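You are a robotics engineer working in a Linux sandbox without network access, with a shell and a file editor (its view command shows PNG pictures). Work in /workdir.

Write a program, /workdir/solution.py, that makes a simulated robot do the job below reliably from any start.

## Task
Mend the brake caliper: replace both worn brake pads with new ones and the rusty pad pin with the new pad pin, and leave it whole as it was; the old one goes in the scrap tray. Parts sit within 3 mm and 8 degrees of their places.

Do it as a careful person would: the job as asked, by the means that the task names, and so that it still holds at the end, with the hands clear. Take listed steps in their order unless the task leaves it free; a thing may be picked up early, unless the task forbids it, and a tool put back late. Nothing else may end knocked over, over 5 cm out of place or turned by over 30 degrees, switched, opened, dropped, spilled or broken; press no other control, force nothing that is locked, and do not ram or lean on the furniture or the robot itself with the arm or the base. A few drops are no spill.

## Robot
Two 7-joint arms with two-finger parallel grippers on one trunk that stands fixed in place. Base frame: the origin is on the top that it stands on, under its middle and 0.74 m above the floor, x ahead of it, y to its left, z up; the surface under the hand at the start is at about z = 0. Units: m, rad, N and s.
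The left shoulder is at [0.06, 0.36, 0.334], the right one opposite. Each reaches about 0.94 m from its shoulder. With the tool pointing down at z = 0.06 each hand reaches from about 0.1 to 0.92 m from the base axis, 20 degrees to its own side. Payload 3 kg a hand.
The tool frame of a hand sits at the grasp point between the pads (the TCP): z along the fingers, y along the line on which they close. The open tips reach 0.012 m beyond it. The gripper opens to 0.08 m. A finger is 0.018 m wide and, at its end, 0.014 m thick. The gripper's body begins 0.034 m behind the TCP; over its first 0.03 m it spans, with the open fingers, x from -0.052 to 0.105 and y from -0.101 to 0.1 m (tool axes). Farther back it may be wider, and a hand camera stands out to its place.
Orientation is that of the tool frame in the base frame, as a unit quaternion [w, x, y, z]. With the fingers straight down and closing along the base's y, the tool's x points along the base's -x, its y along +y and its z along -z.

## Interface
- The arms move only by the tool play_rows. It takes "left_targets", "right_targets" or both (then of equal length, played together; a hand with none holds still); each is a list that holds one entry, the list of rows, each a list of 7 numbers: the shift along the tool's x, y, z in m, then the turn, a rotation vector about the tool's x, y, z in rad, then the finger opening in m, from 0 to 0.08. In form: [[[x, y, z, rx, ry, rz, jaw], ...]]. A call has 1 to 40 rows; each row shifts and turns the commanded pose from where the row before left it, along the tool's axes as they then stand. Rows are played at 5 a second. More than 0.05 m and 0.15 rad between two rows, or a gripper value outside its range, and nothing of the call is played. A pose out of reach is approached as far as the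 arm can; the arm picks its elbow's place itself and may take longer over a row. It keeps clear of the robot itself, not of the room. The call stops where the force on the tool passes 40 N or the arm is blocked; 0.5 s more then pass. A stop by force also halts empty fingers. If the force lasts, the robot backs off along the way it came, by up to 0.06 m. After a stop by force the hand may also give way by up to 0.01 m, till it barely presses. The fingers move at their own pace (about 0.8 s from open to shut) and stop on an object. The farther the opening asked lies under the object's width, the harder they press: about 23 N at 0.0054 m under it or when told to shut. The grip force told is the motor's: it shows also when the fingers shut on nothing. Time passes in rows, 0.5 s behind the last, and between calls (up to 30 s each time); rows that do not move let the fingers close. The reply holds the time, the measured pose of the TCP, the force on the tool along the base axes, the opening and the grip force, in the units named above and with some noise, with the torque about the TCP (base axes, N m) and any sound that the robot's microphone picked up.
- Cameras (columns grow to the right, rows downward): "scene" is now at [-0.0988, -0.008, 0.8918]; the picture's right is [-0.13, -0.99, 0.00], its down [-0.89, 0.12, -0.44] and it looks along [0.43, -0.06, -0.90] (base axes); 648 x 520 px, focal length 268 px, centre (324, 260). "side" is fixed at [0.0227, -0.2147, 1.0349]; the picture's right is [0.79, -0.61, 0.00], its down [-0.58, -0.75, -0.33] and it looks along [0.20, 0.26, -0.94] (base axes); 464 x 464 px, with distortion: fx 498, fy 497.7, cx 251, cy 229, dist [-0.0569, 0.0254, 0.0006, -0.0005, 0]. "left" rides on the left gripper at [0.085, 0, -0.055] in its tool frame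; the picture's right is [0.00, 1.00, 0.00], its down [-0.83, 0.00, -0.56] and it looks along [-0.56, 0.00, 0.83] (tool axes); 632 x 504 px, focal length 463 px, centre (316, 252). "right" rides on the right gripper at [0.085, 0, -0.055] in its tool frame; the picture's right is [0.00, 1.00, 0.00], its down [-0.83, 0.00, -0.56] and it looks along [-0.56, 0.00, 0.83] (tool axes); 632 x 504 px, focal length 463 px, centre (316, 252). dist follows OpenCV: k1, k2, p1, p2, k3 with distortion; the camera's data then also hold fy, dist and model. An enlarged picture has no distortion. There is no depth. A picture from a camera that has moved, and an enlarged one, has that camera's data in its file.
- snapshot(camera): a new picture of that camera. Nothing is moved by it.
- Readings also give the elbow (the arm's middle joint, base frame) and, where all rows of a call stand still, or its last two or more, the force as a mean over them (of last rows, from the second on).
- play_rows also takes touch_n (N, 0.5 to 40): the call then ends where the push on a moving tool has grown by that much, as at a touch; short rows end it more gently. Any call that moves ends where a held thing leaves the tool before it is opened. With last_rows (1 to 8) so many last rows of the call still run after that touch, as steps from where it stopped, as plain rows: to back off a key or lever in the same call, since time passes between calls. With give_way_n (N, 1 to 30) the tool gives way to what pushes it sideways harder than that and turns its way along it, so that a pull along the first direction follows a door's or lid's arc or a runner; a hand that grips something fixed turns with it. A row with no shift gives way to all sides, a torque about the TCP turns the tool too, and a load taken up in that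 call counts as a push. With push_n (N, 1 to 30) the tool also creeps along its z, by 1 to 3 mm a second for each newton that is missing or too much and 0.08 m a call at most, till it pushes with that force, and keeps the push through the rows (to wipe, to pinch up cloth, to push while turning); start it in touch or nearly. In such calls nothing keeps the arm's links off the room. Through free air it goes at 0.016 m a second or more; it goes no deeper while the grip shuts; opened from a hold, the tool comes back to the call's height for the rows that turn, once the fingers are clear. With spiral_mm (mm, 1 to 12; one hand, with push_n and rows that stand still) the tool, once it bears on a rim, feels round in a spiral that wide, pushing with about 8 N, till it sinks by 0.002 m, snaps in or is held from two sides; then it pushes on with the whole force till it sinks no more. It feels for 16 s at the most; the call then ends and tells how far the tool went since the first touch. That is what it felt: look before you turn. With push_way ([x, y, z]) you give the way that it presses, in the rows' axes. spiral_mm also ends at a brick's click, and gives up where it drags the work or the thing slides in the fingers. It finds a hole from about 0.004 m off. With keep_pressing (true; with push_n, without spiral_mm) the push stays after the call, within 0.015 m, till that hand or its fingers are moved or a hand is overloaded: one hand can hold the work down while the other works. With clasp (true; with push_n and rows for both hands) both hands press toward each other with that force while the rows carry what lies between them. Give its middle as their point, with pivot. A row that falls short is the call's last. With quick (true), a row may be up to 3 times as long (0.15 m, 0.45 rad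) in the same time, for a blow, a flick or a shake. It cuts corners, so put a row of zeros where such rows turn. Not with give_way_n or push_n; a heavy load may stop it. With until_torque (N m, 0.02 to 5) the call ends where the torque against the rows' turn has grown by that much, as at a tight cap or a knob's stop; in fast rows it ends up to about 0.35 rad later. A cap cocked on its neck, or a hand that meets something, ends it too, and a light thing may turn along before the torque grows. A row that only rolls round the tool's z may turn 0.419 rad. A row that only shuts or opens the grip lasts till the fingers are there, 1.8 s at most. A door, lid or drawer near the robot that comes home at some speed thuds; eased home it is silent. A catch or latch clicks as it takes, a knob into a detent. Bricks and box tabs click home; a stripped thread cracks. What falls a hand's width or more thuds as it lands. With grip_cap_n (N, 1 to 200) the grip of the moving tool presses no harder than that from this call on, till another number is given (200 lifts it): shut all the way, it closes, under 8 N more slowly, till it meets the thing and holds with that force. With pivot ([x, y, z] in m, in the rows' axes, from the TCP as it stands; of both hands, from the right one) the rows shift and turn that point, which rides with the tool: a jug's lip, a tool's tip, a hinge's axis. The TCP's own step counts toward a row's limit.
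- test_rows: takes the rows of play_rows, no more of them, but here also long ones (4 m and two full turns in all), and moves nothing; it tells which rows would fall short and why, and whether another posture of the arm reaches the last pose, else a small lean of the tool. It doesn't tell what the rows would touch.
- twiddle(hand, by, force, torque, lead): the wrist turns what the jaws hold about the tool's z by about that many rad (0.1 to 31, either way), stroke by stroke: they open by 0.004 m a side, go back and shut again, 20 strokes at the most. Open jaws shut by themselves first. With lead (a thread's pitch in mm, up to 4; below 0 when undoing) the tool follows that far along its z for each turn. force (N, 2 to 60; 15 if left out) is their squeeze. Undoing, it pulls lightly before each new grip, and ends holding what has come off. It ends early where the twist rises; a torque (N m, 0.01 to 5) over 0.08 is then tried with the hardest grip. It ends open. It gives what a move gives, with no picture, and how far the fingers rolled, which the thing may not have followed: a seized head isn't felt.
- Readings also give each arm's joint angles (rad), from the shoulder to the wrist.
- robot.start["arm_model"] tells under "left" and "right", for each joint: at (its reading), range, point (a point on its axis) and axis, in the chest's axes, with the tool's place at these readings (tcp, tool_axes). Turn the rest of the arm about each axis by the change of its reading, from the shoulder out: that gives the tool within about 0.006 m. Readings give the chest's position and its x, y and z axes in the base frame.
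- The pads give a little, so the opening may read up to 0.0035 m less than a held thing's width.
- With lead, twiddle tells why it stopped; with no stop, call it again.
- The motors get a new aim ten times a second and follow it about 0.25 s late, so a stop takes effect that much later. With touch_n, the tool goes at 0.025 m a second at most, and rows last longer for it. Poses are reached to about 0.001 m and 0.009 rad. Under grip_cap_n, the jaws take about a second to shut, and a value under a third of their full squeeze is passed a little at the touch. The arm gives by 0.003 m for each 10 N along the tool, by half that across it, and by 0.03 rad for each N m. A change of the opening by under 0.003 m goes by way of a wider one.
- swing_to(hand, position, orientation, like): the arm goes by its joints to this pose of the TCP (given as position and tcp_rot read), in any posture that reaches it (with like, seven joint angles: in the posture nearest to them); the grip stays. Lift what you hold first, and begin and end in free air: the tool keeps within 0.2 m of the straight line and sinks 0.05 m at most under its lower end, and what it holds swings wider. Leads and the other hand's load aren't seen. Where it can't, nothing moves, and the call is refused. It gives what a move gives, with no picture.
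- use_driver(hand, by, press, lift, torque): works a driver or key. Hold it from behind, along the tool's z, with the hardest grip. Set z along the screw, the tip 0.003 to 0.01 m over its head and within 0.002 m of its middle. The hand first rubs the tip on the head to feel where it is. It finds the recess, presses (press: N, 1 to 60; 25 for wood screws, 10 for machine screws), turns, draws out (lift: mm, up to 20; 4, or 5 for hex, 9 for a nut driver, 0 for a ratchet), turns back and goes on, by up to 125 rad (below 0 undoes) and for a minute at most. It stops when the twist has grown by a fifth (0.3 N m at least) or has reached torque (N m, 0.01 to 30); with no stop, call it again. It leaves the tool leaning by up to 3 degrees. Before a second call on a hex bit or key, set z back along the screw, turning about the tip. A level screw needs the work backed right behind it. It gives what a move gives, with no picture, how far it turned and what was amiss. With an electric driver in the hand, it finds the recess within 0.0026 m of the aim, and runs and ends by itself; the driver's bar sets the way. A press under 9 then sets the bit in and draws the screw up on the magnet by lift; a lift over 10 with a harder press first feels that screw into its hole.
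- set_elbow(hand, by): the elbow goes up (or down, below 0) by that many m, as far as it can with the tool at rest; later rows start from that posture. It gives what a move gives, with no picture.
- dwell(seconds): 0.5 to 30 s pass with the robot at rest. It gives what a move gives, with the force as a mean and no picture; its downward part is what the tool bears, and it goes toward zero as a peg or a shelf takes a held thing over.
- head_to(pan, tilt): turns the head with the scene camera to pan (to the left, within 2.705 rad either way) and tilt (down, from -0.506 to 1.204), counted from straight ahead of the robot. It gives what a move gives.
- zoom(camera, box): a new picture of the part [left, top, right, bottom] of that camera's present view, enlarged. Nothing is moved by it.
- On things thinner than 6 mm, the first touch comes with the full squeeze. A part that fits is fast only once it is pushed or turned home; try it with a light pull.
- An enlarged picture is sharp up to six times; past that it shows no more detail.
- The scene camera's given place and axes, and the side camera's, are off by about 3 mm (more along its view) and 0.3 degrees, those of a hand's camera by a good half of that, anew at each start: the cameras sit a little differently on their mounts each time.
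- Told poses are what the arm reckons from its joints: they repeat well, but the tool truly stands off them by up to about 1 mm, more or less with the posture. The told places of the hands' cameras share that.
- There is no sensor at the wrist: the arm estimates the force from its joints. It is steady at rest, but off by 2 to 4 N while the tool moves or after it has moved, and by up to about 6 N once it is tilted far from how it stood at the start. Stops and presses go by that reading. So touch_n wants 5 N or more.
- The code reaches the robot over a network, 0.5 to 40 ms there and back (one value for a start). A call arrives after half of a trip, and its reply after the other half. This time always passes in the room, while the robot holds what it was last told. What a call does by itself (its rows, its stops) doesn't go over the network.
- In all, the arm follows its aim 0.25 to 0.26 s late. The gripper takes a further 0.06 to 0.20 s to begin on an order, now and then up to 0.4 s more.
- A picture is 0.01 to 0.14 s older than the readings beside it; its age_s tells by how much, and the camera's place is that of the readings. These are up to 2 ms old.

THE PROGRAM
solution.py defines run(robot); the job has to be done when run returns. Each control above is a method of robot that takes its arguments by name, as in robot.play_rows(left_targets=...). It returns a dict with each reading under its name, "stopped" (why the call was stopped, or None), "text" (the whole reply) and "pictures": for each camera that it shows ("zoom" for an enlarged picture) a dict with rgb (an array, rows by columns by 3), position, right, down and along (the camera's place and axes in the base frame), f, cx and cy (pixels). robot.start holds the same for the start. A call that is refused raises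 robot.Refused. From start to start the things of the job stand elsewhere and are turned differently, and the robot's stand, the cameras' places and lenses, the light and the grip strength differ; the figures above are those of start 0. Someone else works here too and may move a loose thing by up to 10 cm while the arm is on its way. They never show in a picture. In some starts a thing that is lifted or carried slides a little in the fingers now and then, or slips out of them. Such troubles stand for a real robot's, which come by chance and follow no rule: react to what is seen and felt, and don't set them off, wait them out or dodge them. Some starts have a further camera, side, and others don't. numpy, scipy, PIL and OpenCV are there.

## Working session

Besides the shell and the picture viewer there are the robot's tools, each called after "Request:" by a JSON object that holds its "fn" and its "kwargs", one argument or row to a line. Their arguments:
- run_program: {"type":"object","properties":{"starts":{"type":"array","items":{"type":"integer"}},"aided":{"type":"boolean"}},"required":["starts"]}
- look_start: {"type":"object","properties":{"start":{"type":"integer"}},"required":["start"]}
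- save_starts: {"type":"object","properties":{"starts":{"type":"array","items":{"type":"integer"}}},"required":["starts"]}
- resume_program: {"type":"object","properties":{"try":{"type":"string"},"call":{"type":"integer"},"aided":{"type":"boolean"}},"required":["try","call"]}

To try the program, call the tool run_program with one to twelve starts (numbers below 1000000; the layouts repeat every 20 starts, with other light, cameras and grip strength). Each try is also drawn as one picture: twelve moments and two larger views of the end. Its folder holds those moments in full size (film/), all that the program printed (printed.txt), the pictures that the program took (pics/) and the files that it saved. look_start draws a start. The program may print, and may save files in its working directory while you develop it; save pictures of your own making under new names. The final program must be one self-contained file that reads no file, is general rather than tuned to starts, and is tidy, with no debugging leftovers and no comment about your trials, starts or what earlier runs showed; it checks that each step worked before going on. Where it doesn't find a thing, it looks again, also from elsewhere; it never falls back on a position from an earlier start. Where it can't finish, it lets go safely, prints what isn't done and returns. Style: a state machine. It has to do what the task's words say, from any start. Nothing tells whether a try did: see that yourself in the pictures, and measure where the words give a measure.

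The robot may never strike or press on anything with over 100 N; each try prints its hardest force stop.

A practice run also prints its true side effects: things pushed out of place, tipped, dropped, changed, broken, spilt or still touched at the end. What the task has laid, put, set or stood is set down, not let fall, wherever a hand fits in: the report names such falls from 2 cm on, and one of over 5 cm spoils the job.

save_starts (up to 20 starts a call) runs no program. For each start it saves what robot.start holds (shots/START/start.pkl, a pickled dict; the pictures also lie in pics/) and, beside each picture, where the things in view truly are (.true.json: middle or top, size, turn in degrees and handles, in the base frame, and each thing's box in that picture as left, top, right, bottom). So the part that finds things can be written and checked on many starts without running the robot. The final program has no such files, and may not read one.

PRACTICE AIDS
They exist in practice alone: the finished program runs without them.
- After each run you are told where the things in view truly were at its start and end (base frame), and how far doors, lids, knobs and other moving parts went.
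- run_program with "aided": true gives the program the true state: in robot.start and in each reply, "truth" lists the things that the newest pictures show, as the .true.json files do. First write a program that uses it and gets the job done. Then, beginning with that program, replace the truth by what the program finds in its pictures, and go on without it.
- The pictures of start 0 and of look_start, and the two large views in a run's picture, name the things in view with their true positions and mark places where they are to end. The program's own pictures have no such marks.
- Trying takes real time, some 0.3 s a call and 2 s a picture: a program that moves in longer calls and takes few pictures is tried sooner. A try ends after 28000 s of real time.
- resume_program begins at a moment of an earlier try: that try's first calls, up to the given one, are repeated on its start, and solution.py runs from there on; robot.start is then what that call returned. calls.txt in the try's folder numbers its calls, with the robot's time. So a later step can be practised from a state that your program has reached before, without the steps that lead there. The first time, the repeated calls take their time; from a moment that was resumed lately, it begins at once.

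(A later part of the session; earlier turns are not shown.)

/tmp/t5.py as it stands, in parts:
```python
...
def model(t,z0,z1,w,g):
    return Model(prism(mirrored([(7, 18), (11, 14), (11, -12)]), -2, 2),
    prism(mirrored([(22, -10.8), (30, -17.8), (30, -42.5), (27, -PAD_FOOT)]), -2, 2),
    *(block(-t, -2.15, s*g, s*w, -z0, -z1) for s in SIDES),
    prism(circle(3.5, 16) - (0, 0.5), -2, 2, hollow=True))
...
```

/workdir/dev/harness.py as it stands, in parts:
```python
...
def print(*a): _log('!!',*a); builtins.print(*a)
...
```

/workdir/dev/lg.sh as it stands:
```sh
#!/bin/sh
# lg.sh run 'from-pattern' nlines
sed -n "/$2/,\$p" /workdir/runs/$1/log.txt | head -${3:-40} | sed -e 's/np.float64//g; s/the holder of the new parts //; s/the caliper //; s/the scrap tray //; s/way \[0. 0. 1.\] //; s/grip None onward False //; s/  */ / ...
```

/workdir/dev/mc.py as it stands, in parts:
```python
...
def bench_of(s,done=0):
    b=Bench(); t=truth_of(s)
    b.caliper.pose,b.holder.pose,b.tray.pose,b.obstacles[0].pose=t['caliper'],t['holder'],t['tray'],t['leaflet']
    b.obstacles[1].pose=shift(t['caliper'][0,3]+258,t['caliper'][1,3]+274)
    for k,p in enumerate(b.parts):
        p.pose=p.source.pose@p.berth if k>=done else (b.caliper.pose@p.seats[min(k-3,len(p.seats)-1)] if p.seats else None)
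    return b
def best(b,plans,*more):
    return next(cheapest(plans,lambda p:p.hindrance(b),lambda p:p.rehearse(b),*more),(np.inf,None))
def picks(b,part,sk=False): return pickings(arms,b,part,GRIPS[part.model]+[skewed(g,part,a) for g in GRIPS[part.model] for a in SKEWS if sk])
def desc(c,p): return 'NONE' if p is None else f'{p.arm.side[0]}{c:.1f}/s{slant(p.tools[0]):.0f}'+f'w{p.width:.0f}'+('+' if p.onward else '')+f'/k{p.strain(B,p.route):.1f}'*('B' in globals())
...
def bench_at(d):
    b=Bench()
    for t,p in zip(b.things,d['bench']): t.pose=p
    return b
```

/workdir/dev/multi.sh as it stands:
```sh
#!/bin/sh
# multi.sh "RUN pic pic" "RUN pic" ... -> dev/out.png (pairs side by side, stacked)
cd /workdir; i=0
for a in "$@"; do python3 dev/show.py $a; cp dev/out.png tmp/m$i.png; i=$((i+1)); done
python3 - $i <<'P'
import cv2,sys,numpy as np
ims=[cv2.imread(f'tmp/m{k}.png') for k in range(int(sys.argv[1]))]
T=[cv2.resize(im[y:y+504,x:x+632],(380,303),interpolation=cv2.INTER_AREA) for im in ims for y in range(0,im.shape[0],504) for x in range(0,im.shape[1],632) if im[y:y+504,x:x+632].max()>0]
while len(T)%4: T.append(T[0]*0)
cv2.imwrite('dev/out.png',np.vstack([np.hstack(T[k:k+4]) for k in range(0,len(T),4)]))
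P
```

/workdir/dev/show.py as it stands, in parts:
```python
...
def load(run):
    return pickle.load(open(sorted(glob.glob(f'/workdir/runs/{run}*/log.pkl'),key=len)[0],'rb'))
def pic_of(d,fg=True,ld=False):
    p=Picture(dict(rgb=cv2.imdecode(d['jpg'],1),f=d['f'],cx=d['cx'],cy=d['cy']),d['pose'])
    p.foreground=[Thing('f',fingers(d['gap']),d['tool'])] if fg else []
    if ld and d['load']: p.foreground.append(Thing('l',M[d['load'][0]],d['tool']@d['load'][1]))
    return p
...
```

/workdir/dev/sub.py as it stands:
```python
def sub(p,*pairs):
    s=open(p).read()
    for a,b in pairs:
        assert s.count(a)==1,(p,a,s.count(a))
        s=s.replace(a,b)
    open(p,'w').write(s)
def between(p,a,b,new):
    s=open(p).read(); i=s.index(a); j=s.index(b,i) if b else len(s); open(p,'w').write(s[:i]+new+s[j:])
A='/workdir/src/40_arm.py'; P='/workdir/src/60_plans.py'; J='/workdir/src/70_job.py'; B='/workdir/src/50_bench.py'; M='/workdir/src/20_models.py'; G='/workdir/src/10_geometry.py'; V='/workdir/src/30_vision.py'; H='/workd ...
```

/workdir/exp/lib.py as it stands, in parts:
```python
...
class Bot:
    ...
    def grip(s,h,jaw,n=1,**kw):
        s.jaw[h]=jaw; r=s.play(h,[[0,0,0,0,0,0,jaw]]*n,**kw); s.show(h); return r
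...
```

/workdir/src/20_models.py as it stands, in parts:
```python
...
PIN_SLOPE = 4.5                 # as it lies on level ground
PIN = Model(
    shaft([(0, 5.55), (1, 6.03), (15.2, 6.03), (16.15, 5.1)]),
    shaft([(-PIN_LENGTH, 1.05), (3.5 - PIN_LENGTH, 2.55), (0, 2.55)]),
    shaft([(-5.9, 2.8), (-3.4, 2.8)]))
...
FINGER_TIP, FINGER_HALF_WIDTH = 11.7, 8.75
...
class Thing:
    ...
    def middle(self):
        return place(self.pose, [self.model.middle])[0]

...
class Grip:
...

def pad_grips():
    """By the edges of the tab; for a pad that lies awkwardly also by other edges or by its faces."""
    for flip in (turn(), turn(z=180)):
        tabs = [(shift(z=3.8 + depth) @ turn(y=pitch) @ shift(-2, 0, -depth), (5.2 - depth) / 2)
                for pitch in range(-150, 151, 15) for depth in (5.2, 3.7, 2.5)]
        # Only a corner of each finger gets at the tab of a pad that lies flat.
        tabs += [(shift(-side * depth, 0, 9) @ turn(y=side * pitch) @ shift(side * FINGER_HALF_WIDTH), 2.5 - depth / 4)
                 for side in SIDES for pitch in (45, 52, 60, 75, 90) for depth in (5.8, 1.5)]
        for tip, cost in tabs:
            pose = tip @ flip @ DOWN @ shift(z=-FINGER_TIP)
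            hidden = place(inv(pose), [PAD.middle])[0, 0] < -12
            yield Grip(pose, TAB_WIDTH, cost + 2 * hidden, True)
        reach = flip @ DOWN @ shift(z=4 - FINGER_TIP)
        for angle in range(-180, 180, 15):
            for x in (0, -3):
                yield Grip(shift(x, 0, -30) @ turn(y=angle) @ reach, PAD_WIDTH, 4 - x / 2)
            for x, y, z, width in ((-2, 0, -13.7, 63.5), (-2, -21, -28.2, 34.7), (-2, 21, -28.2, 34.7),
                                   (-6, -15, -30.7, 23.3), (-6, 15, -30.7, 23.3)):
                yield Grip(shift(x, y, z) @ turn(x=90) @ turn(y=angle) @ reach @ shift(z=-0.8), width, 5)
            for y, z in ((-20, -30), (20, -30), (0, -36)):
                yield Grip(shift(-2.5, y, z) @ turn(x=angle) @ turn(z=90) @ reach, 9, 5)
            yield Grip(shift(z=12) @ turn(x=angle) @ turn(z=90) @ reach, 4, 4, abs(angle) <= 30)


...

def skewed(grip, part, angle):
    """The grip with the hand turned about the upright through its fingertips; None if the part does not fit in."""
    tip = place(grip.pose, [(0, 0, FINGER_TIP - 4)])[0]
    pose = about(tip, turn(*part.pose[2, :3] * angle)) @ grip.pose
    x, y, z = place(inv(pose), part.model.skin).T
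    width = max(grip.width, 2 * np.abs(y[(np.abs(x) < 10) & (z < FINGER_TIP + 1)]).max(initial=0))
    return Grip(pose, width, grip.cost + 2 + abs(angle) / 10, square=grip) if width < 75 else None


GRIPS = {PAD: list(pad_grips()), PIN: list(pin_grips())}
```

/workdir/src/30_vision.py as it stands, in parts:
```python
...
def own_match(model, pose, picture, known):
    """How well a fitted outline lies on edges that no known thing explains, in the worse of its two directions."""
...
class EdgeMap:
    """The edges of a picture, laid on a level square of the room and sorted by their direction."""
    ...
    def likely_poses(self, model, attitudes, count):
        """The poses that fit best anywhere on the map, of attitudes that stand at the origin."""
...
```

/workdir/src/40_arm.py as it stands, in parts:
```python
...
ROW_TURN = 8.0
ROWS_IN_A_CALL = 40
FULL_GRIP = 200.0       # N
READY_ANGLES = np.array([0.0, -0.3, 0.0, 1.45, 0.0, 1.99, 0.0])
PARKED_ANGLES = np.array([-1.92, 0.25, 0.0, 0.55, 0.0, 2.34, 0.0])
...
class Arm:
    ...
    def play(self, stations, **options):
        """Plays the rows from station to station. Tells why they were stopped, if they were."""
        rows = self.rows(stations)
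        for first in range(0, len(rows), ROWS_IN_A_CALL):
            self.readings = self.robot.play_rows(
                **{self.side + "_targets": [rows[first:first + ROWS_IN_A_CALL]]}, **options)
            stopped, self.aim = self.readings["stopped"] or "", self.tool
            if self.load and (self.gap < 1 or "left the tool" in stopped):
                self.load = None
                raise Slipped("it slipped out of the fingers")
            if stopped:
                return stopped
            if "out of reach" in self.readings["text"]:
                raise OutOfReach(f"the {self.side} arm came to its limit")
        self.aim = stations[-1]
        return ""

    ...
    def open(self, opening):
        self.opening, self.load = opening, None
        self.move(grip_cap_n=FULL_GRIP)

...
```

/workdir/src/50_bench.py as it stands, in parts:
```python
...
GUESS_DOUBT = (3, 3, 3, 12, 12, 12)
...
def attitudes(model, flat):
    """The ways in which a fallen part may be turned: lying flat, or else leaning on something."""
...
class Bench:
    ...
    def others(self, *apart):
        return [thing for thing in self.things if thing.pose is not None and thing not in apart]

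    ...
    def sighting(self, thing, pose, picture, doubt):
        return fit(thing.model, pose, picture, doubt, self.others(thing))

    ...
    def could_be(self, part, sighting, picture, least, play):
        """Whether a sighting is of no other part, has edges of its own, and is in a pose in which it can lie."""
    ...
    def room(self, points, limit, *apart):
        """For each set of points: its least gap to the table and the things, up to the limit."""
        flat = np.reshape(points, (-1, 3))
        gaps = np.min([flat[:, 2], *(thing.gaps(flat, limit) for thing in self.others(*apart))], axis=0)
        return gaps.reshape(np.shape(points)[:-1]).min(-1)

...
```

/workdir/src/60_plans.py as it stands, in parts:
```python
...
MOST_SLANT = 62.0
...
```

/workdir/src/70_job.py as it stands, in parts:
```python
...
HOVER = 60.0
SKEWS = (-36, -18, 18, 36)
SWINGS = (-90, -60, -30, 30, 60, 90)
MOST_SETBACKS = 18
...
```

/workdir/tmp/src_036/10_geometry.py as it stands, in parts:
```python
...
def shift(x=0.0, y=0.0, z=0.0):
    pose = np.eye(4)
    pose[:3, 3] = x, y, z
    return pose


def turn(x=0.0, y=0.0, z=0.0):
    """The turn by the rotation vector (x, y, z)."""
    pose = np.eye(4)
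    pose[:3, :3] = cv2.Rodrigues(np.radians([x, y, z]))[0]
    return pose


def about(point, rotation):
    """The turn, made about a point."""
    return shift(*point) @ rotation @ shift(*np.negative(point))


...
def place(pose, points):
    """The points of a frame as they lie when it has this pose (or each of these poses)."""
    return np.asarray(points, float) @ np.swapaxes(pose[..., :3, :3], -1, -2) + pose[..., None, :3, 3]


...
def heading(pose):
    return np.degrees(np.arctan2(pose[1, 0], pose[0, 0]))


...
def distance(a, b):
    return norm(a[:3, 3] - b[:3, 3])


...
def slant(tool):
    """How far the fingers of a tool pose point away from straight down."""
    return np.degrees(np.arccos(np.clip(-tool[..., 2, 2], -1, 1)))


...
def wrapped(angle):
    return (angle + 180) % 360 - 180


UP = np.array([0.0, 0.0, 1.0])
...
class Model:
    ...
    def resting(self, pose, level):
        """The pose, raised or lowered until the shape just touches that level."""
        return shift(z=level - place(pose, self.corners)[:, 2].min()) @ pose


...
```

```bash
cd /workdir; cat > dev/map.py <<'E'
exec(open('/workdir/dev/mc.py').read())
kind=sys.argv[1]; n=int(sys.argv[2]); rng=np.random.default_rng(1); res=[]
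only=pickle.load(open(sys.argv[3],'rb')) if len(sys.argv)>3 else None
def samples():
    if only:
        for s,pose,c,_ in only:
            if c>float(sys.argv[4]): yield s,pose
        return
    k=0
    while k<n:
        s=int(rng.integers(20)); b=bench_of(s,5 if kind=='pin' else 4); part=b.parts[5 if kind=='pin' else 4]; part.pose=None
        src=b.holder.middle+(b.caliper.middle-b.holder.middle)*rng.choice([0,0,.5,1,1])
        xy=src[:2]+rng.normal(0,70,2)
        att=turn(z=rng.uniform(0,360))@(turn(y=-PIN_SLOPE) if kind=='pin' else turn(y=90*rng.choice([-1,1])))
        pose=shift(*xy-place(att,[part.model.middle])[0,:2])@att
        for level in (0,8,11.6):
            q=part.model.resting(pose,level+.05)
            if b.room(place(q,part.model.skin),3)>-.2 and (level==0 or b.room(place(q,[part.model.middle])*(1,1,0)+(0,0,level-1),3)<0): k+=1; yield s,q; break
for s,pose in samples():
    B=b=bench_of(s,5 if kind=='pin' else 4); part=b.parts[5 if kind=='pin' else 4]; part.pose=pose
    t=time.time(); c,p=best(b,picks(b,part,True))
    res.append((s,pose,c,desc(c,p)))
    if c>42 or only: print(s,part.middle.round(),'cal',place(inv(b.caliper.pose),[part.middle])[0,:2].round(),'hol',place(inv(b.holder.pose),[part.middle])[0,:2].round(),'yaw',round(wrapped(heading(pose if kind=='pin' else pose@turn(y=-90))+105)),desc(c,p),f'{time.time()-t:.0f}s',flush=True)
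if not only: pickle.dump(res,open(f'/workdir/dev/map_{kind}.pkl','wb'))
c=np.array([r[2] for r in res]); print(kind,len(c),'none',np.isinf(c).sum(),'poor',((c>42)&(c<np.inf)).sum(),'regrip',((c>30)&(c<=42)).sum())
E
(OMP_NUM_THREADS=1 OPENBLAS_NUM_THREADS=1 timeout 560 python3 dev/map.py pin 120 > tmp/map_pin.txt &  OMP_NUM_THREADS=1 OPENBLAS_NUM_THREADS=1 timeout 560 python3 dev/map.py pad 120 > tmp/map_pad.txt; wait); cat tmp/map_pin.txt tmp/map_pad.txt
```

```text
0 [216.  51.   5.] cal [-83. -42.] hol [-232.  114.] yaw 98 NONE 1s
14 [103.  98.   5.] cal [  46. -125.] hol [-107. -107.] yaw -155 r42.5/s10w18/k3.5 3s
14 [175. 106.  13.] cal [ 19. -57.] hol [-142.  -44.] yaw -31 l49.5/s18w18/k4.3 2s
9 [428. 105.   5.] cal [-81. 126.] hol [-251.  172.] yaw 119 l44.3/s4w18/k2.0 1s
14 [82. 46.  5.] cal [ 102. -131.] hol [ -50. -106.] yaw -24 NONE 1s
15 [187.   5.  13.] cal [ 17. -45.] hol [-126.  -16.] yaw 47 NONE 1s
15 [264. -38.  13.] cal [39. 40.] hol [-93.  66.] yaw -13 r44.1/s18w12/k3.9 3s
9 [181.  52.   5.] cal [ 34. -98.] hol [-136.  -53.] yaw -17 l44.3/s10w12/k5.0 1s
1 [ 146. -234.   16.] cal [176. -97.] hol [ 43. -23.] yaw -162 l42.6/s5w5/k3.3 2s
18 [295.  12.  13.] cal [-18.  57.] hol [-195.  -36.] yaw -120 NONE 1s
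1 [ 252. -210.    5.] cal [125.  -1.] hol [55. 85.] yaw -44 l47.7/s11w5/k7.9 1s
1 [ 321. -142.   16.] cal [41. 48.] hol [ 13. 173.] yaw -73 l44.8/s30w63/k1.3 3s
5 [206.  -6.  13.] cal [ 23. -24.] hol [-130. -150.] yaw -66 NONE 1s
16 [268. -84.  13.] cal [47. -5.] hol [-111.  -83.] yaw -113 NONE 1s
15 [105. -78.   5.] cal [ 118. -103.] hol [-34. -87.] yaw -180 l47.3/s19w23/k2.7 2s
14 [126. 122.   5.] cal [  17. -108.] hol [-138.  -95.] yaw 115 NONE 1s
11 [413. 201.   5.] cal [-170.   87.] hol [-295.  193.] yaw -38 l45.8/s11w22/k4.0 1s
17 [ 72. -61.   5.] cal [ 111. -139.] hol [ -36. -107.] yaw 139 NONE 1s
7 [ 242. -165.    5.] cal [ 83. -22.] hol [-112.  -34.] yaw -141 NONE 1s
13 [ 255. -148.    5.] cal [112.  -1.] hol [-63. -40.] yaw 138 NONE 1s
17 [ 63. 227.   5.] cal [-165. -222.] hol [-318. -166.] yaw 146 NONE 1s
3 [159. -68.  16.] cal [144. -40.] hol [-11. -16.] yaw -179 l42.8/s0w63/k3.8 1s
8 [299. 103.  13.] cal [-45.   3.] hol [-195.   24.] yaw -70 NONE 1s
14 [121.  20.  16.] cal [117. -87.] hol [-42. -60.] yaw -120 NONE 1s
9 [344.  89.  16.] cal [-43.  50.] hol [-213.   95.] yaw 45 l42.9/s30w63/k2.3 2s
9 [231. -12.   5.] cal [ 84. -33.] hol [-86.  12.] yaw -63 r45.3/s10w29/k0.0 1s
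2 [ 368. -140.    5.] cal [123. 119.] hol [-53. 110.] yaw 154 r43.3/s4w20/k0.0 1s
4 [276. -92.  13.] cal [52.  5.] hol [-114.  -61.] yaw -160 r53.6/s25w11/k4.8 2s
18 [359.  16.   5.] cal [-37. 118.] hol [-222.   22.] yaw 0 NONE 1s
11 [256.  79.  13.] cal [-10. -33.] hol [-136.   73.] yaw -29 NONE 1s
19 [329.  11.  13.] cal [36. 55.] hol [-90. -15.] yaw -151 r45.0/s19w5/k3.7 1s
7 [ 237. -173.    5.] cal [ 92. -24.] hol [-107.  -41.] yaw -140 l46.4/s19w23/k2.9 1s
10 [240. -68.  13.] cal [ 39. -36.] hol [-122. -108.] yaw 179 l45.6/s19w5/k2.5 1s
8 [241.  58.  13.] cal [ 13. -42.] hol [-134.  -17.] yaw 57 NONE 1s
8 [181.  28.   5.] cal [ 58. -92.] hol [-85. -63.] yaw -130 l50.3/s10w22/k6.5 2s
10 [418. -13.   5.] cal [-60. 121.] hol [-237.   38.] yaw 82 NONE 5s
2 [248. -74.   5.] cal [ 91. -14.] hol [-74. -25.] yaw -98 NONE 1s
14 [248.  58.  13.] cal [47. 26.] hol [-126.   42.] yaw -126 r50.7/s19w22/k3.9 1s
9 [368.  -9.   5.] cal [45. 98.] hol [-125.  144.] yaw -99 r45.8/s4w11/k0.7 1s
7 [134. -56.   5.] cal [   6. -155.] hol [-257.  -83.] yaw -94 l42.4/s20w18/k1.5 1s
18 [174.  55.   5.] cal [-28. -71.] hol [-189. -164.] yaw -173 r47.9/s25w18/k1.9 1s
18 [177. -23.  16.] cal [ 47. -47.] hol [-118. -132.] yaw -131 l46.5/s37w10/k0.2 2s
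3 [160. 132.   5.] cal [-51. -91.] hol [-205.  -67.] yaw -142 r47.9/s11w18/k2.8 1s
15 [213.  49.  13.] cal [-33. -31.] hol [-174.    5.] yaw 121 NONE 1s
4 [ 219. -289.    5.] cal [257.   1.] hol [81.  3.] yaw -59 l42.4/s4w20/k0.0 3s
12 [272.  16.  13.] cal [46. -1.] hol [-125.  -55.] yaw 78 NONE 1s
4 [ 298. -142.    5.] cal [95. 39.] hol [-85. -14.] yaw -159 r45.7/s5w5/k5.7 1s
6 [ 238. -155.    5.] cal [ 75. -29.] hol [-100.  -52.] yaw 95 NONE 1s
17 [228. 121.   5.] cal [-105.  -35.] hol [-242.   15.] yaw -43 NONE 1s
6 [288.   6.   5.] cal [-93. -22.] hol [-247.   30.] yaw 81 NONE 1s
1 [ 409. -139.    5.] cal [ 15. 133.] hol [ 38. 258.] yaw 47 NONE 1s
13 [ 133. -316.    5.] cal [306. -76.] hol [  47. -216.] yaw -132 NONE 1s
1 [ 160. -260.    5.] cal [196. -77.] hol [ 72. -18.] yaw -37 l45.4/s19w18/k3.6 1s
11 [238.  46.  13.] cal [ 26. -42.] hol [-100.   64.] yaw 17 l44.8/s25w12/k3.7 1s
17 [190. -16.  13.] cal [ 37. -36.] hol [-101.    2.] yaw 170 NONE 1s
4 [ 322. -152.    5.] cal [99. 65.] hol [-89.  12.] yaw 159 NONE 1s
17 [ 152. -109.   16.] cal [137. -50.] hol [ -2. -20.] yaw 174 l44.5/s5w5/k6.4 1s
18 [165. -62.   5.] cal [ 87. -49.] hol [ -77. -129.] yaw -113 NONE 1s
19 [336.  45.  13.] cal [ 1. 53.] hol [-123.   -6.] yaw 89 l46.5/s43w15/k1.5 1s
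3 [118.  72.   5.] cal [  18. -116.] hol [-136.  -93.] yaw -68 NONE 1s
12 [260.  25.  13.] cal [ 40. -15.] hol [-125.  -70.] yaw -177 l51.6/s25w11/k3.6 1s
19 [345. -15.   5.] cal [57. 78.] hol [-63.  -1.] yaw 100 NONE 1s
3 [320. 114.   5.] cal [-74.  68.] hol [-229.   91.] yaw -145 NONE 1s
16 [188.  43.   5.] cal [ -55. -115.] hol [-239. -162.] yaw 154 l44.1/s0w63/k1.8 1s
7 [183. -85.   5.] cal [ 21. -99.] hol [-210.  -51.] yaw 122 l50.1/s4w20/k4.2 1s
14 [284. 175.   5.] cal [-75.  31.] hol [-248.   30.] yaw 77 NONE 1s
9 [258. -26.   5.] cal [90. -3.] hol [-80.  42.] yaw 82 NONE 1s
pin 120 none 33 poor 34 regrip 16
6 [247. -49.  13.] cal [-30. -47.] hol [-201.  -21.] yaw 123 NONE 1s
9 [   8. -225.    5.] cal [ 347. -194.] hol [ 177. -149.] yaw -60 r52.4/s30w41/k6.0 4s
14 [82. 46.  5.] cal [ 102. -131.] hol [ -50. -106.] yaw -24 NONE 0s
10 [239.  20.  12.] cal [-47. -60.] hol [-205. -140.] yaw 153 l43.8/s15w29/k2.2 2s
4 [ 273. -370.    5.] cal [321.  74.] hol [118.  93.] yaw -30 l42.3/s0w60/k3.2 3s
16 [268. -84.  12.] cal [47. -5.] hol [-111.  -83.] yaw -113 l51.0/s30w54/k1.3 3s
18 [373.  25.   5.] cal [-50. 130.] hol [-235.   32.] yaw 55 NONE 0s
0 [ 264. -397.    5.] cal [337. 121.] hol [201.  -9.] yaw -29 r45.0/s30w22/k4.0 13s
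3 [155.   8.   5.] cal [ 71. -64.] hol [-84. -40.] yaw 88 NONE 0s
14 [90. 77.  5.] cal [  69. -132.] hol [ -82. -111.] yaw -100 NONE 0s
1 [ 120. -247.   16.] cal [ 194. -118.] hol [ 47. -51.] yaw -117 l42.4/s15w72/k0.7 1s
19 [234.  20.  13.] cal [ 52. -39.] hol [-105. -110.] yaw 155 r43.0/s15w65/k0.1 2s
9 [391.  60.   5.] cal [-27. 103.] hol [-197.  148.] yaw -39 NONE 0s
7 [ 256. -129.   13.] cal [ 45. -18.] hol [-138.   -6.] yaw -28 l50.9/s30w73/k3.6 5s
18 [183. -86.   5.] cal [107. -25.] hol [ -61. -102.] yaw -91 r45.4/s0w64/k5.1 1s
1 [130. -68.   5.] cal [  19. -155.] hol [-119.   17.] yaw -84 l43.0/s0w60/k3.0 1s
7 [ 430. -163.    5.] cal [ 32. 159.] hol [-31. 136.] yaw -99 NONE 1s
7 [134. -56.   5.] cal [   6. -155.] hol [-257.  -83.] yaw -94 l47.8/s0w63/k1.7 1s
14 [255.  73.  13.] cal [30. 29.] hol [-143.   42.] yaw -94 r47.6/s30w42/k1.5 2s
15 [ -37. -196.    5.] cal [ 270. -210.] hol [ 100. -214.] yaw 32 r45.1/s15w60/k4.0 10s
0 [ 156. -269.   16.] cal [241. -17.] hol [ 42. -61.] yaw -121 l43.8/s15w72/k1.2 1s
2 [350.  99.   5.] cal [-103.   39.] hol [-271.   12.] yaw 16 NONE 0s
3 [196.  30.  13.] cal [ 39. -30.] hol [-115.   -7.] yaw -72 NONE 0s
11 [153.  62.   5.] cal [  32. -128.] hol [-93. -22.] yaw 81 r44.7/s0w72/k1.4 1s
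1 [ 409. -139.    5.] cal [ 15. 133.] hol [ 38. 258.] yaw 47 l46.8/s30w41/k1.3 1s
2 [283. -31.  13.] cal [40.  9.] hol [-126.   -6.] yaw -4 NONE 1s
10 [280. -87.  13.] cal [46.  7.] hol [-119.  -64.] yaw 64 NONE 0s
16 [327. -85.  13.] cal [32. 52.] hol [-109.  -25.] yaw 117 l58.3/s30w46/k7.3 2s
7 [338. -48.  13.] cal [-54.  40.] hol [-175.  103.] yaw 13 l42.8/s15w60/k2.8 1s
13 [ 377. -104.    5.] cal [ 38. 105.] hol [-58.  90.] yaw 35 NONE 0s
18 [165. -62.   5.] cal [ 87. -49.] hol [ -77. -129.] yaw -113 l46.1/s30w42/k0.2 2s
7 [183. -85.   5.] cal [ 21. -99.] hol [-210.  -51.] yaw 122 l47.2/s30w41/k2.2 2s
2 [ 222. -321.    4.] cal [336.  25.] hol [167.  36.] yaw -29 l43.9/s15w49/k0.4 2s
0 [ 285. -141.    4.] cal [85. 74.] hol [-29. 106.] yaw 101 r42.5/s0w29/k2.3 2s
12 [82. 80.  5.] cal [  33. -202.] hol [ -71. -249.] yaw -58 r45.8/s15w65/k3.5 3s
10 [253. -68.  13.] cal [ 35. -24.] hol [-127.  -96.] yaw -116 l54.6/s30w42/k6.1 1s
14 [145. 122.   5.] cal [ 11. -90.] hol [-146.  -78.] yaw 163 NONE 0s
3 [140.  78.   5.] cal [  7. -96.] hol [-148.  -73.] yaw 163 NONE 0s
18 [ 158. -140.    5.] cal [165. -35.] hol [  -2. -106.] yaw -107 l42.1/s15w68/k3.7 3s
14 [286.  96.  13.] cal [ 0. 53.] hol [-177.   62.] yaw 159 NONE 0s
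8 [226.  58.  13.] cal [ 17. -57.] hol [-128.  -31.] yaw 157 NONE 0s
19 [250.  20.  13.] cal [ 48. -23.] hol [-104.  -93.] yaw 111 r43.2/s15w35/k1.6 2s
18 [136. -70.   5.] cal [103. -75.] hol [ -59. -153.] yaw -63 r45.2/s0w22/k4.6 2s
10 [343.  -9.  16.] cal [-45.  48.] hol [-215.  -34.] yaw -123 r42.5/s30w35/k1.0 2s
11 [112. -71.  16.] cal [ 171. -133.] hol [ 46. -27.] yaw 173 l43.6/s30w65/k0.3 2s
4 [158. -78.   5.] cal [  70. -113.] hol [ -59. -166.] yaw -142 l46.8/s30w49/k0.3 4s
11 [258.  19.  13.] cal [ 46. -16.] hol [-79.  90.] yaw -117 r43.8/s15w42/k0.2 1s
14 [267.   2.   5.] cal [96. 59.] hol [-82.  82.] yaw 134 r44.5/s0w63/k1.2 0s
7 [448. -36.   5.] cal [-94. 143.] hol [-137.  207.] yaw -55 l43.6/s0w68/k1.3 1s
17 [ 176. -287.    5.] cal [302.  20.] hol [169.  35.] yaw -134 l42.2/s15w41/k0.6 1s
11 [94. 70.  5.] cal [  40. -187.] hol [-85. -81.] yaw 13 NONE 2s
0 [213. -83.  13.] cal [ 47. -10.] hol [-109.   62.] yaw 32 NONE 2s
19 [376.  23.   5.] cal [12. 97.] hol [-98.  32.] yaw -14 NONE 0s
5 [293.  45.  13.] cal [-49.  47.] hol [-195.  -72.] yaw -56 r51.7/s15w57/k3.9 1s
9 [372. 129.   5.] cal [-90.  66.] hol [-260.  111.] yaw -96 NONE 2s
7 [155. -73.   5.] cal [  18. -130.] hol [-232.  -72.] yaw 169 l47.5/s0w41/k4.2 1s
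13 [394. -31.   5.] cal [-37. 103.] hol [-119.  133.] yaw 126 NONE 0s
18 [332. -42.   5.] cal [ 25. 107.] hol [-158.   19.] yaw -61 r43.3/s15w60/k3.5 1s
pad 120 none 21 poor 37 regrip 43
```

```bash
cd /workdir; dev/lg.sh 039_start38 'SCRAP the second worn' 14 170; for s in 31 33 40; do dev/lg.sh 039_start$s 'slipped' 14 150 | grep -v hunt_fixture | tail -9; done
```

```text
[151s call 124] SCRAP the second worn pad
 plan right cost 2.6+0.0 at [129.7 187.6 29.4] head -89 slant 12 roll -32 strain 1.9 route 0.3 step 0 tests 1 cpu 2.8
 see_load [-0.6 -0. -15.3 0.3 -0.3 179.7] PAD True w 0.51 m 0.51 v 0.97 pic [33] d [-0.2 -0. 0.1 -0. -0.1 0. ] at [129. 232.7 83.1]
 r 163.2 {'touch_n': 12.0} p [129.1 228.8 95.6] F [1.4 1.1 0.2] gap 21.5 31.5 []
 r 164.5 {'touch_n': 12.0} p [129.1 228.7 95.6] F [1.3 0.9 0.3] gap 21.5 30.7 []
 r 165.2 {'grip_cap_n': 6.0} p [129. 228.8 95.4] F [2. 1.4 0.1] gap 22.0 6.7 []
 r 169.5 G p [130.6 189.2 64.8] F [1.1 1.8 2.3] gap 34.0 0.1 []
 plan right cost 3.0+0.0 at [207.4 203.9 312.7] head 178 slant 29 roll -110 strain 0.0 route 0.3 step 0 tests 1
 hunt_fixture TRAY True w 0.65 m 0.65 v 1.00 pic [35] d [-0. 0.1 0.5 0. 0. -0. ] at [167.4 185.1 -0.4] cpu 0.3
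 confirm the second worn pad PAD False w 0.00 m 0.00 v 0.00 pic [36] d [-19.8 2.1 0.3 1. 14.8 1.2] at [127.2 194.5 -9.3]
[178s call 144] SEARCH the second worn pad
 plan right cost 2.2+0.0 at [308.3 -205.2 310.5] head -177 slant 31 roll -64 strain 0.0 route 0.3 step 0 tests 1
 hunt_fixture HOLDER True w 0.55 m 0.55 v 1.00 pic [38] d [-0. 0. -0.3 0. -0. -0. ] at [255.8 -180.4 0.9] cpu 0.5
 plan right cost 2.0+0.0 at [207.2 204.1 312.7] head 178 slant 29 roll -110 strain 0.0 route 0.3 step 0 tests 1
 plan right cost 2.1+0.0 at [155.4 -7.9 313.1] head -121 slant 26 roll -58 strain 0.0 route 0.3 step 0 tests 1 cpu 0.2
 plan right cost 2.5+0.0 at [225. 216.2 311.8] head 178 slant 28 roll -109 strain 0.0 route 0.3 step 0 tests 1
 plan right cost 2.1+0.0 at [332.9 65.7 389.5] head -180 slant 30 roll -94 strain 0.0 route 0.3 step 0 tests 1
 hunt_part the second worn pad False
 find_part the second worn pad true [] PAD False w 0.56 m 0.56 v 1.00 pic [68] d [-0. -0.4 4.3 -1.9 -0.1 -0. ] at [283. 65. 210.8] cpu 25.2
 plan right cost 3.1+0.0 at [397.8 107.4 395.2] head -55 slant 26 roll 19 strain 0.0 route 0.3 step 0 tests 1 cpu 0.3
 hunt_part the second worn pad PAD True w 0.55 m 0.59 v 0.64 pic [75] d [0.4 -1.8 3.2 0.3 -0.1 -0.1] at [288.3 68.6 186.1] cpu 7.9
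 plan right cost 0.6+0.0 at [288.5 3.7 358.3] head -90 slant 2 roll -12 strain 0.0 route 0.3 step 0 tests 1
 find_part the second worn pad true [] PAD True w 0.62 m 0.65 v 0.77 pic [78] d [1.1 -1.6 -3.8 0.1 1.5 0. ] at [286.4 67.9 182.4] cpu 8.2
 plan left cost 2.8+0.0 at [273.9 100.6 310.6] head 61 slant 26 roll -6 strain 0.0 route 0.3 step 0 tests 1
 plan left cost 2.1+0.0 at [260.6 -86.9 387.1] head 60 slant 30 roll -1 strain 0.4 route 0.3 step 0 tests 1 cpu 0.3
 hunt_part the first worn pad False
 find_part the first worn pad true [] PAD False w 0.54 m 0.54 v 1.00 pic [42] d [-0.1 -1.1 3.9 -13.9 0. -0.6] at [258.4 -43.2 209.8] cpu 23.5
 plan left cost 1.8+0.0 at [377.2 -70.3 395.9] head 28 slant 22 roll -43 strain 0.0 route 0.3 step 0 tests 1
 hunt_part the first worn pad PAD True w 0.48 m 0.51 v 0.67 pic [50] d [0.1 -0.2 -0.5 0.2 0.3 0.2] at [281.9 -50. 180.5] cpu 24.9
 plan left cost 0.8+0.0 at [283. 14.5 355. ] head 90 slant 1 roll 12 strain 0.0 route 0.3 step 0 tests 1
 find_part the first worn pad true [] PAD True w 0.66 m 0.71 v 0.66 pic [62] d [0.5 -1.2 1.1 -0.9 0.6 0.1] at [283.2 -49.8 181.6] cpu 25.1
[185s call 148] APPROACH the first worn pad
 plan left cost 3.3+0.0 at [226.6 147.6 312.7] head 178 slant 29 roll 78 strain 0.0 route 0.3 step 0 tests 1 cpu 0.8
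 plan left cost 2.1+0.0 at [208.9 -223.1 391.4] head 180 slant 30 roll 112 strain 0.3 route 0.3 step 0 tests 1
 hunt_part the new pin False
 find_part the new pin true [] PIN False w 0.31 m 0.31 v 1.00 pic [82] d [-2.3 -0.7 0.1 0.5 -1.9 -2.6] at [257.7 -42. 200.8] cpu 9.3
 plan left cost 3.1+0.0 at [336. -200.3 385.6] head -146 slant 40 roll 127 strain 0.0 route 0.3 step 0 tests 1 cpu 0.3
 hunt_part the new pin False
 find_part the new pin true [] PIN False w 0.21 m 0.21 v 1.00 pic [109] d [-0. -2.2 -3.6 0.4 0.2 1.5] at [223. -52.2 201.5] cpu 9.6
 plan left cost 2.5+0.0 at [208.9 -89.4 393. ] head 174 slant 32 roll 97 strain 0.0 route 0.3 step 0 tests 1 cpu 0.3
 hunt_part the new pin True
```

```bash
cd /workdir; dev/lg.sh 039_start38 'SCRAP the rusty' 60 170 | grep -A1 -E "SCRAP|confirm.*PIN|plan.*slant (12|20|5) " | head -20; grep -c "" runs/039_start38/calls.txt; dev/multi.sh "039_start38 32r 33r 35r 133r" "039_start40 72r 73r 80r 131"
```

```text
[58s call 54] SCRAP the rusty pin
 x right hand would fall short: row 11 (row 11: the arm would meet the other arm; short by 0.047 m and 0.0 rad; another posture of the arm reaches the last pose)
--
 confirm the rusty pin PIN True w 0.66 m 0.66 v 1.00 pic [20] d [2.1 1. -1.6 0.4 -0.7 -0.8] at [223.1 220.4 8.3]
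[87s call 74] APPROACH the first worn pad
--
[106s call 89] SCRAP the first worn pad
 plan right cost 1.3+1.8 at [205.8 184.6 29. ] head -89 slant 20 roll -34 strain 1.0 route 0.3 step 0 tests 1 cpu 3.0
 see_load [2.5 -0.1 -15.6 -0. -0.3 -0.1] PAD True w 0.61 m 0.61 v 0.96 pic [25] d [0.1 -0. 0.1 0. 0.1 0.1] at [206. 143.7 82.5]
--
[151s call 124] SCRAP the second worn pad
 plan right cost 2.6+0.0 at [129.7 187.6 29.4] head -89 slant 12 roll -32 strain 1.9 route 0.3 step 0 tests 1 cpu 2.8
 see_load [-0.6 -0. -15.3 0.3 -0.3 179.7] PAD True w 0.51 m 0.51 v 0.97 pic [33] d [-0.2 -0. 0.1 -0. -0.1 0. ] at [129. 232.7 83.1]
609
```

View /workdir/dev/out.png

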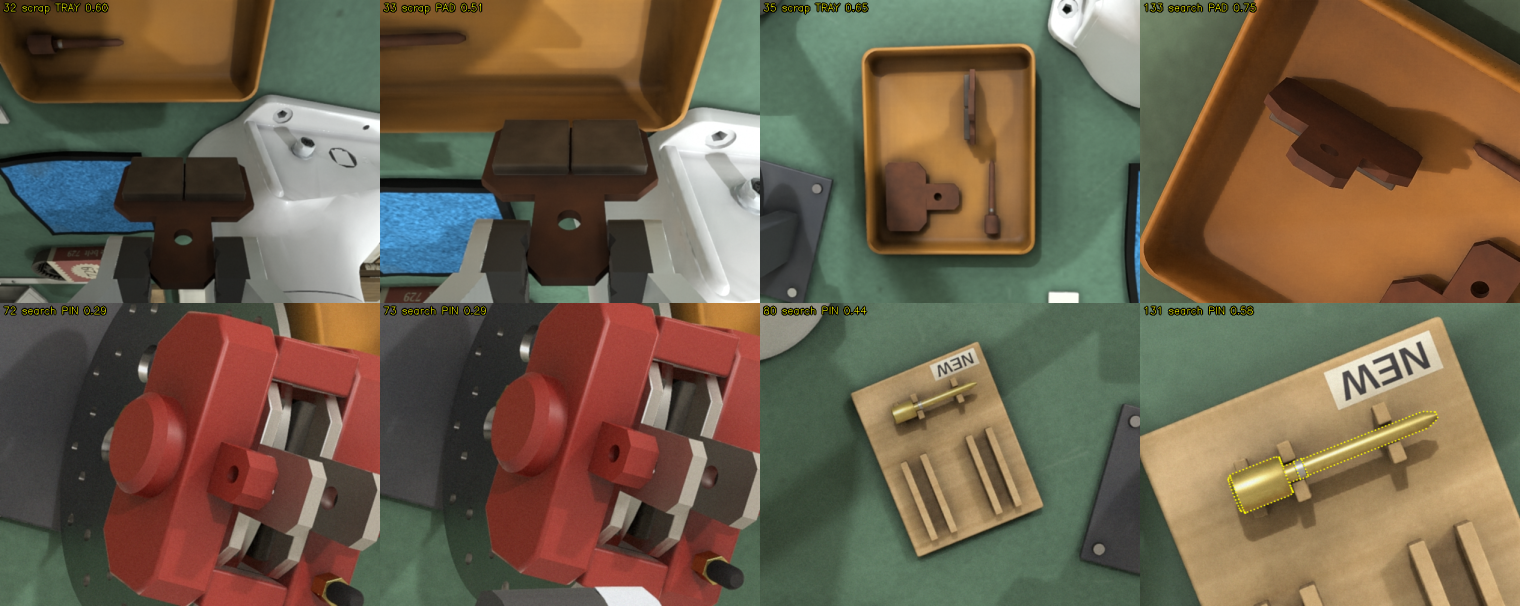

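```bash
cd /workdir; grep -n " 16[0-9]\.[0-9] s" runs/039_start38/calls.txt; cat > solution.py <<'E'
def run(robot):
    print(robot.start['text'])
    r=robot.test_rows(right_targets=[[[0,0,0.03,0,0,0,0]]]); print(r['text'])
    r=robot.play_rows(right_targets=[[[0,0,0.005,0,0,0,0]]*4]); print(r['text'])
E
cat > dev/q4.py <<'E'
exec(open('/workdir/dev/mc.py').read())
P,F=load('039_start40'); d=P[80]; b=bench_at(d); p=pic_of(d); p.white=d['white']; part=b.parts[5]
true=[f for f in F if 131 in f[1] and f[6]>.57][0][3]; print(place(inv(b.holder.pose)@true,[PIN.middle]),true)
middle=b.holder.middle
lying=[PIN.resting(a,middle[2]) for a in attitudes(PIN,True)]
e=EdgeMap(p,middle+6*UP,110,.9,())
for g in e.likely_poses(PIN,lying,14):
    s=b.sighting(part,g,p,GUESS_DOUBT)
    print(place(inv(b.holder.pose)@g,[PIN.middle])[0].round(),round(wrapped(heading(g)-heading(true))),round(s.weight,2),round(s.merit),round(own_match(PIN,s.pose,p,b.others(part)),2),b.could_be(part,s,p,.135,20))
s=b.sighting(part,true,p,GUESS_DOUBT); print(s.weight,b.could_be(part,s,p,.135,20))
E
python3 dev/q4.py
```

```text
132:132 163.2 s play_rows
133:133 164.5 s play_rows
134:134 165.2 s play_rows
135:135 168.1 s play_rows
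136:136 169.5 s play_rows
[[ -5.08 -40.56  24.57]] [[   0.37    0.93    0.09  164.48]
 [  -0.93    0.36    0.06 -231.53]
 [   0.02   -0.11    0.99   25.65]
 [   0.      0.      0.      1.  ]]
[34. 21. 18.] -88 0.34 12 0.08 False
[-18.  22.  18.] 92 0.25 0 0.07 False
[ 18. -39.  18.] 8 0.24 -1 0.18 True
[18. 24. 18.] 92 0.27 3 0.09 False
[ -3. -32.  18.] -4 0.34 15 0.26 True
[-19.  25.  18.] -94 0.22 -4 0.12 False
[17. 57. 18.] -4 0.32 12 0.08 False
[-33.  28.  18.] 92 0.25 0 0.29 True
[35. 24. 18.] 86 0.39 25 0.03 False
[27. 57. 18.] -4 0.29 8 0.12 False
[-18. -32.  18.] 176 0.24 -1 0.08 False
[ 18. -29.  18.] 8 0.2 -10 0.06 False
[-17. -63.  18.] 176 0.32 14 0.05 False
[ 18. -47.  18.] -4 0.22 -7 0.05 False
0.39270274932368865 True
```

Request:
{"fn": "resume_program", "kwargs": {
  "try": "039_start38",
  "call": 132
}}

```text
start 38: the program ran to its end; ended at 164 s after 2 calls; force stops 0; side effects: brake old is still touched; picture: runs/040_start38/film.png
truly, at the start (base frame, m): new brake pad middle [0.269, -0.214, 0.044], turned -112.0 degrees; new brake pad middle [0.288, -0.168, 0.044], turned -112.0 degrees; new pad pin middle [0.219, -0.169, 0.027], turned 13.0 degrees; worn brake pad middle [0.233, 0.003, 0.168], turned -105.0 degrees; worn brake pad middle [0.237, 0.017, 0.168], turned 75.0 degrees; rusty pad pin middle [0.233, 0.004, 0.181], turned -105.0 degrees; scrap tray top [0.166, 0.183, 0.004], turned -90.0 degrees; brake leaflet middle [0.497, -0.055, 0.133], turned -87.0 degrees
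truly, at the end (base frame, m): new brake pad middle [0.269, -0.214, 0.044], turned -112.0 degrees; new brake pad middle [0.288, -0.168, 0.044], turned -112.0 degrees; new pad pin middle [0.219, -0.169, 0.027], turned 13.0 degrees; worn brake pad middle [0.205, 0.159, 0.009], turned 88.0 degrees; worn brake pad middle [0.129, 0.233, 0.066], turned 90.0 degrees; rusty pad pin middle [0.205, 0.219, 0.009], turned 78.0 degrees; scrap tray top [0.166, 0.183, 0.004], turned -89.0 degrees; scrap tray middle [0.166, 0.183, 0.015], turned -89.0 degrees; duster middle [0.25, 0.415, 0.004], its own corners [[0.168, 0.488, 0.004], [0.176, 0.336, 0.003], [0.328, 0.347, 0.003], [0.319, 0.498, 0.005]], 100% lying open; red belt pack middle [0.279, 0.591, 0.011], turned -86.0 degrees; pad holder middle [0.255, -0.182, 0.014], turned -112.0 degrees
t: 163.2
left_position: [-0.0992, 0.7969, 0.7396]
left_tcp_rot: [-0.001, 0.819, -0.574, 0.0]
left_contact_force: [0.4, 0.7, -0.6]
left_torque: [-0.15, 0.04, -0.05]
left_finger_gap: 0.06
left_grasp_force: 0.0
left_joint angles: [-1.787, 0.26, -0.23, 0.539, 0.086, 2.346, -0.03]
left_elbow: [0.0069, 0.511, 0.6189]
right_position: [0.1292, 0.2288, 0.0958]
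right_tcp_rot: [-0.072, 0.706, -0.7, -0.074]
right_contact_force: [1.4, 1.1, 0.2]
right_torque: [-0.25, 0.03, 0.04]
right_finger_gap: 0.0215
right_grasp_force: 31.3
right_joint angles: [1.382, 0.456, 0.066, 2.203, 0.003, 0.281, -0.143]
right_elbow: [0.0941, -0.1499, 0.582]
right joints allow a turn about the tool's z of: [0.175, 0.0]
chest position: [-0.0001, 0.0001, 0.334]
chest axes: [[1.0, 0.0, 0.0], [0.0, 1.0, 0.0], [0.0, 0.0, 1.0]]
head pan, tilt: [-0.061, 1.065]
right hand would fall short: row 1 (row 1: the arm would meet the robot's body; short by 0.03 m and 0.0 rad; no clear posture reaches the last pose from here; it does with the tool turned by [0.0, 0.262, 0.052] rad about the base axes)
t: 163.9
left_position: [-0.0992, 0.7969, 0.7396]
left_tcp_rot: [-0.001, 0.819, -0.574, 0.0]
left_contact_force: [0.4, 1.0, -0.6]
left_torque: [-0.17, 0.07, -0.06]
left_finger_gap: 0.06
left_grasp_force: 0.2
left_joint angles: [-1.787, 0.26, -0.23, 0.539, 0.086, 2.346, -0.03]
left_elbow: [0.0069, 0.511, 0.6189]
right_position: [0.1292, 0.2288, 0.0958]
right_tcp_rot: [-0.072, 0.706, -0.7, -0.074]
right_contact_force: [1.3, 1.1, 0.3]
right_torque: [-0.24, 0.04, 0.05]
right_finger_gap: 0.0215
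right_grasp_force: 30.6
right_joint angles: [1.382, 0.456, 0.066, 2.203, 0.003, 0.281, -0.143]
right_elbow: [0.0941, -0.1499, 0.582]
right hand out of reach, approached as far as the arm can: row 1 (row 1: the arm would meet the robot's body; short by 0.005 m and 0.0 rad)
right joints allow a turn about the tool's z of: [0.175, 0.0]
chest position: [-0.0001, 0.0001, 0.334]
chest axes: [[1.0, 0.0, 0.0], [0.0, 1.0, 0.0], [0.0, 0.0, 1.0]]
head pan, tilt: [-0.061, 1.065]
```

```bash
cd /workdir/dev; cp -r ../src ../tmp/src_039; python3 - <<'E'
from sub import *
sub(A,("""            if "out of reach" in self.readings["text"]:
""","""            goal = stations[:first + ROWS_IN_A_CALL + 1][-1]
            if "out of reach" in self.readings["text"] or distance(self.tool, goal) > MOST_LAG:
"""),
("""ROWS_IN_A_CALL = 40
""","""ROWS_IN_A_CALL = 40
MOST_LAG = 8.0          # of the tool behind its goal at the end of a move
"""))
between(M,"def skewed(","GRIPS = ",'''def skewed(grip, part):
    """The grip with the hand turned about the upright or set off to one side, so that the fingers rake the part in."""
    tip = place(grip.pose, [(0, 0, FINGER_TIP - 4)])[0]
    for angle in SKEWS:
        pose = about(tip, turn(*part.pose[2, :3] * angle)) @ grip.pose
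        x, y, z = place(inv(pose), part.model.skin).T
        width = max(grip.width, 2 * np.abs(y[(np.abs(x) < 10) & (z < FINGER_TIP + 1)]).max(initial=0))
        level = abs((part.pose @ pose)[2, 1]) < 0.05
        for aside in (0, 15, -15, 30, -30) if level else (0,):
            if (angle or aside) and width + 2 * abs(aside) < 75:
                cost = grip.cost + 2 + abs(angle) / 12 + abs(aside) / 8
                yield Grip(pose @ shift(y=aside), width + 2 * abs(aside), cost, square=grip)


''')
sub(M,("def pad_grips():","SKEWS = (0, -18, 18, -36, 36, -54, 54, -68, 68)\n\n\ndef pad_grips():"))
sub(J,("SKEWS = (-36, -18, 18, 36)\n",""))
sub('/workdir/dev/mc.py',("GRIPS[part.model]+[skewed(g,part,a) for g in GRIPS[part.model] for a in SKEWS if sk]","GRIPS[part.model]+[k for g in GRIPS[part.model] if sk and slant(part.pose@g.pose)<MOST_SLANT for k in skewed(g,part)]"))
sub('/workdir/dev/map.py',("if c>42 or only: print","if c==np.inf: print"),("res.append((s,pose,c,desc(c,p)))","res.append((s,pose,c,desc(c,p))); T.append(time.time()-t)"),("; res=[]","; res=[]; T=[]"),("print(kind,len(c),","print(kind,len(c),'cpu',np.percentile(T,[50,100]),"))
E
cd ..; export OMP_NUM_THREADS=1 OPENBLAS_NUM_THREADS=1; (timeout 560 python3 dev/map.py pin 0 dev/map_pin.pkl 1000 > tmp/map_pin.txt & timeout 560 python3 dev/map.py pad 0 dev/map_pad.pkl 1000 > tmp/map_pad.txt; wait); cat tmp/map_pin.txt tmp/map_pad.txt | sed 's/ hol \[[^]]*\]//; s/  */ /g'
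```

```text
15 [187. 5. 13.] cal [ 17. -45.] yaw 47 NONE 1s
18 [295. 12. 13.] cal [-18. 57.] yaw -120 NONE 1s
5 [206. -6. 13.] cal [ 23. -24.] yaw -66 NONE 1s
16 [268. -84. 13.] cal [47. -5.] yaw -113 NONE 1s
14 [126. 122. 5.] cal [ 17. -108.] yaw 115 NONE 2s
17 [ 72. -61. 5.] cal [ 111. -139.] yaw 139 NONE 1s
8 [299. 103. 13.] cal [-45. 3.] yaw -70 NONE 1s
18 [359. 16. 5.] cal [-37. 118.] yaw 0 NONE 1s
11 [256. 79. 13.] cal [-10. -33.] yaw -29 NONE 1s
8 [241. 58. 13.] cal [ 13. -42.] yaw 57 NONE 1s
15 [213. 49. 13.] cal [-33. -31.] yaw 121 NONE 1s
6 [ 238. -155. 5.] cal [ 75. -29.] yaw 95 NONE 1s
17 [228. 121. 5.] cal [-105. -35.] yaw -43 NONE 1s
6 [288. 6. 5.] cal [-93. -22.] yaw 81 NONE 1s
13 [ 133. -316. 5.] cal [306. -76.] yaw -132 NONE 1s
3 [118. 72. 5.] cal [ 18. -116.] yaw -68 NONE 2s
19 [345. -15. 5.] cal [57. 78.] yaw 100 NONE 1s
3 [320. 114. 5.] cal [-74. 68.] yaw -145 NONE 1s
14 [284. 175. 5.] cal [-75. 31.] yaw 77 NONE 1s
pin 33 cpu [1.35 6.17] none 19 poor 12 regrip 2
6 [247. -49. 13.] cal [-30. -47.] yaw 123 NONE 1s
14 [82. 46. 5.] cal [ 102. -131.] yaw -24 NONE 0s
18 [373. 25. 5.] cal [-50. 130.] yaw 55 NONE 0s
3 [155. 8. 5.] cal [ 71. -64.] yaw 88 NONE 0s
14 [90. 77. 5.] cal [ 69. -132.] yaw -100 NONE 1s
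9 [391. 60. 5.] cal [-27. 103.] yaw -39 NONE 0s
2 [350. 99. 5.] cal [-103. 39.] yaw 16 NONE 0s
3 [196. 30. 13.] cal [ 39. -30.] yaw -72 NONE 0s
2 [283. -31. 13.] cal [40. 9.] yaw -4 NONE 1s
13 [ 377. -104. 5.] cal [ 38. 105.] yaw 35 NONE 0s
14 [145. 122. 5.] cal [ 11. -90.] yaw 163 NONE 0s
3 [140. 78. 5.] cal [ 7. -96.] yaw 163 NONE 0s
8 [226. 58. 13.] cal [ 17. -57.] yaw 157 NONE 1s
0 [213. -83. 13.] cal [ 47. -10.] yaw 32 NONE 3s
13 [394. -31. 5.] cal [-37. 103.] yaw 126 NONE 0s
pad 21 cpu [0.55 3.49] none 15 poor 6 regrip 0
```

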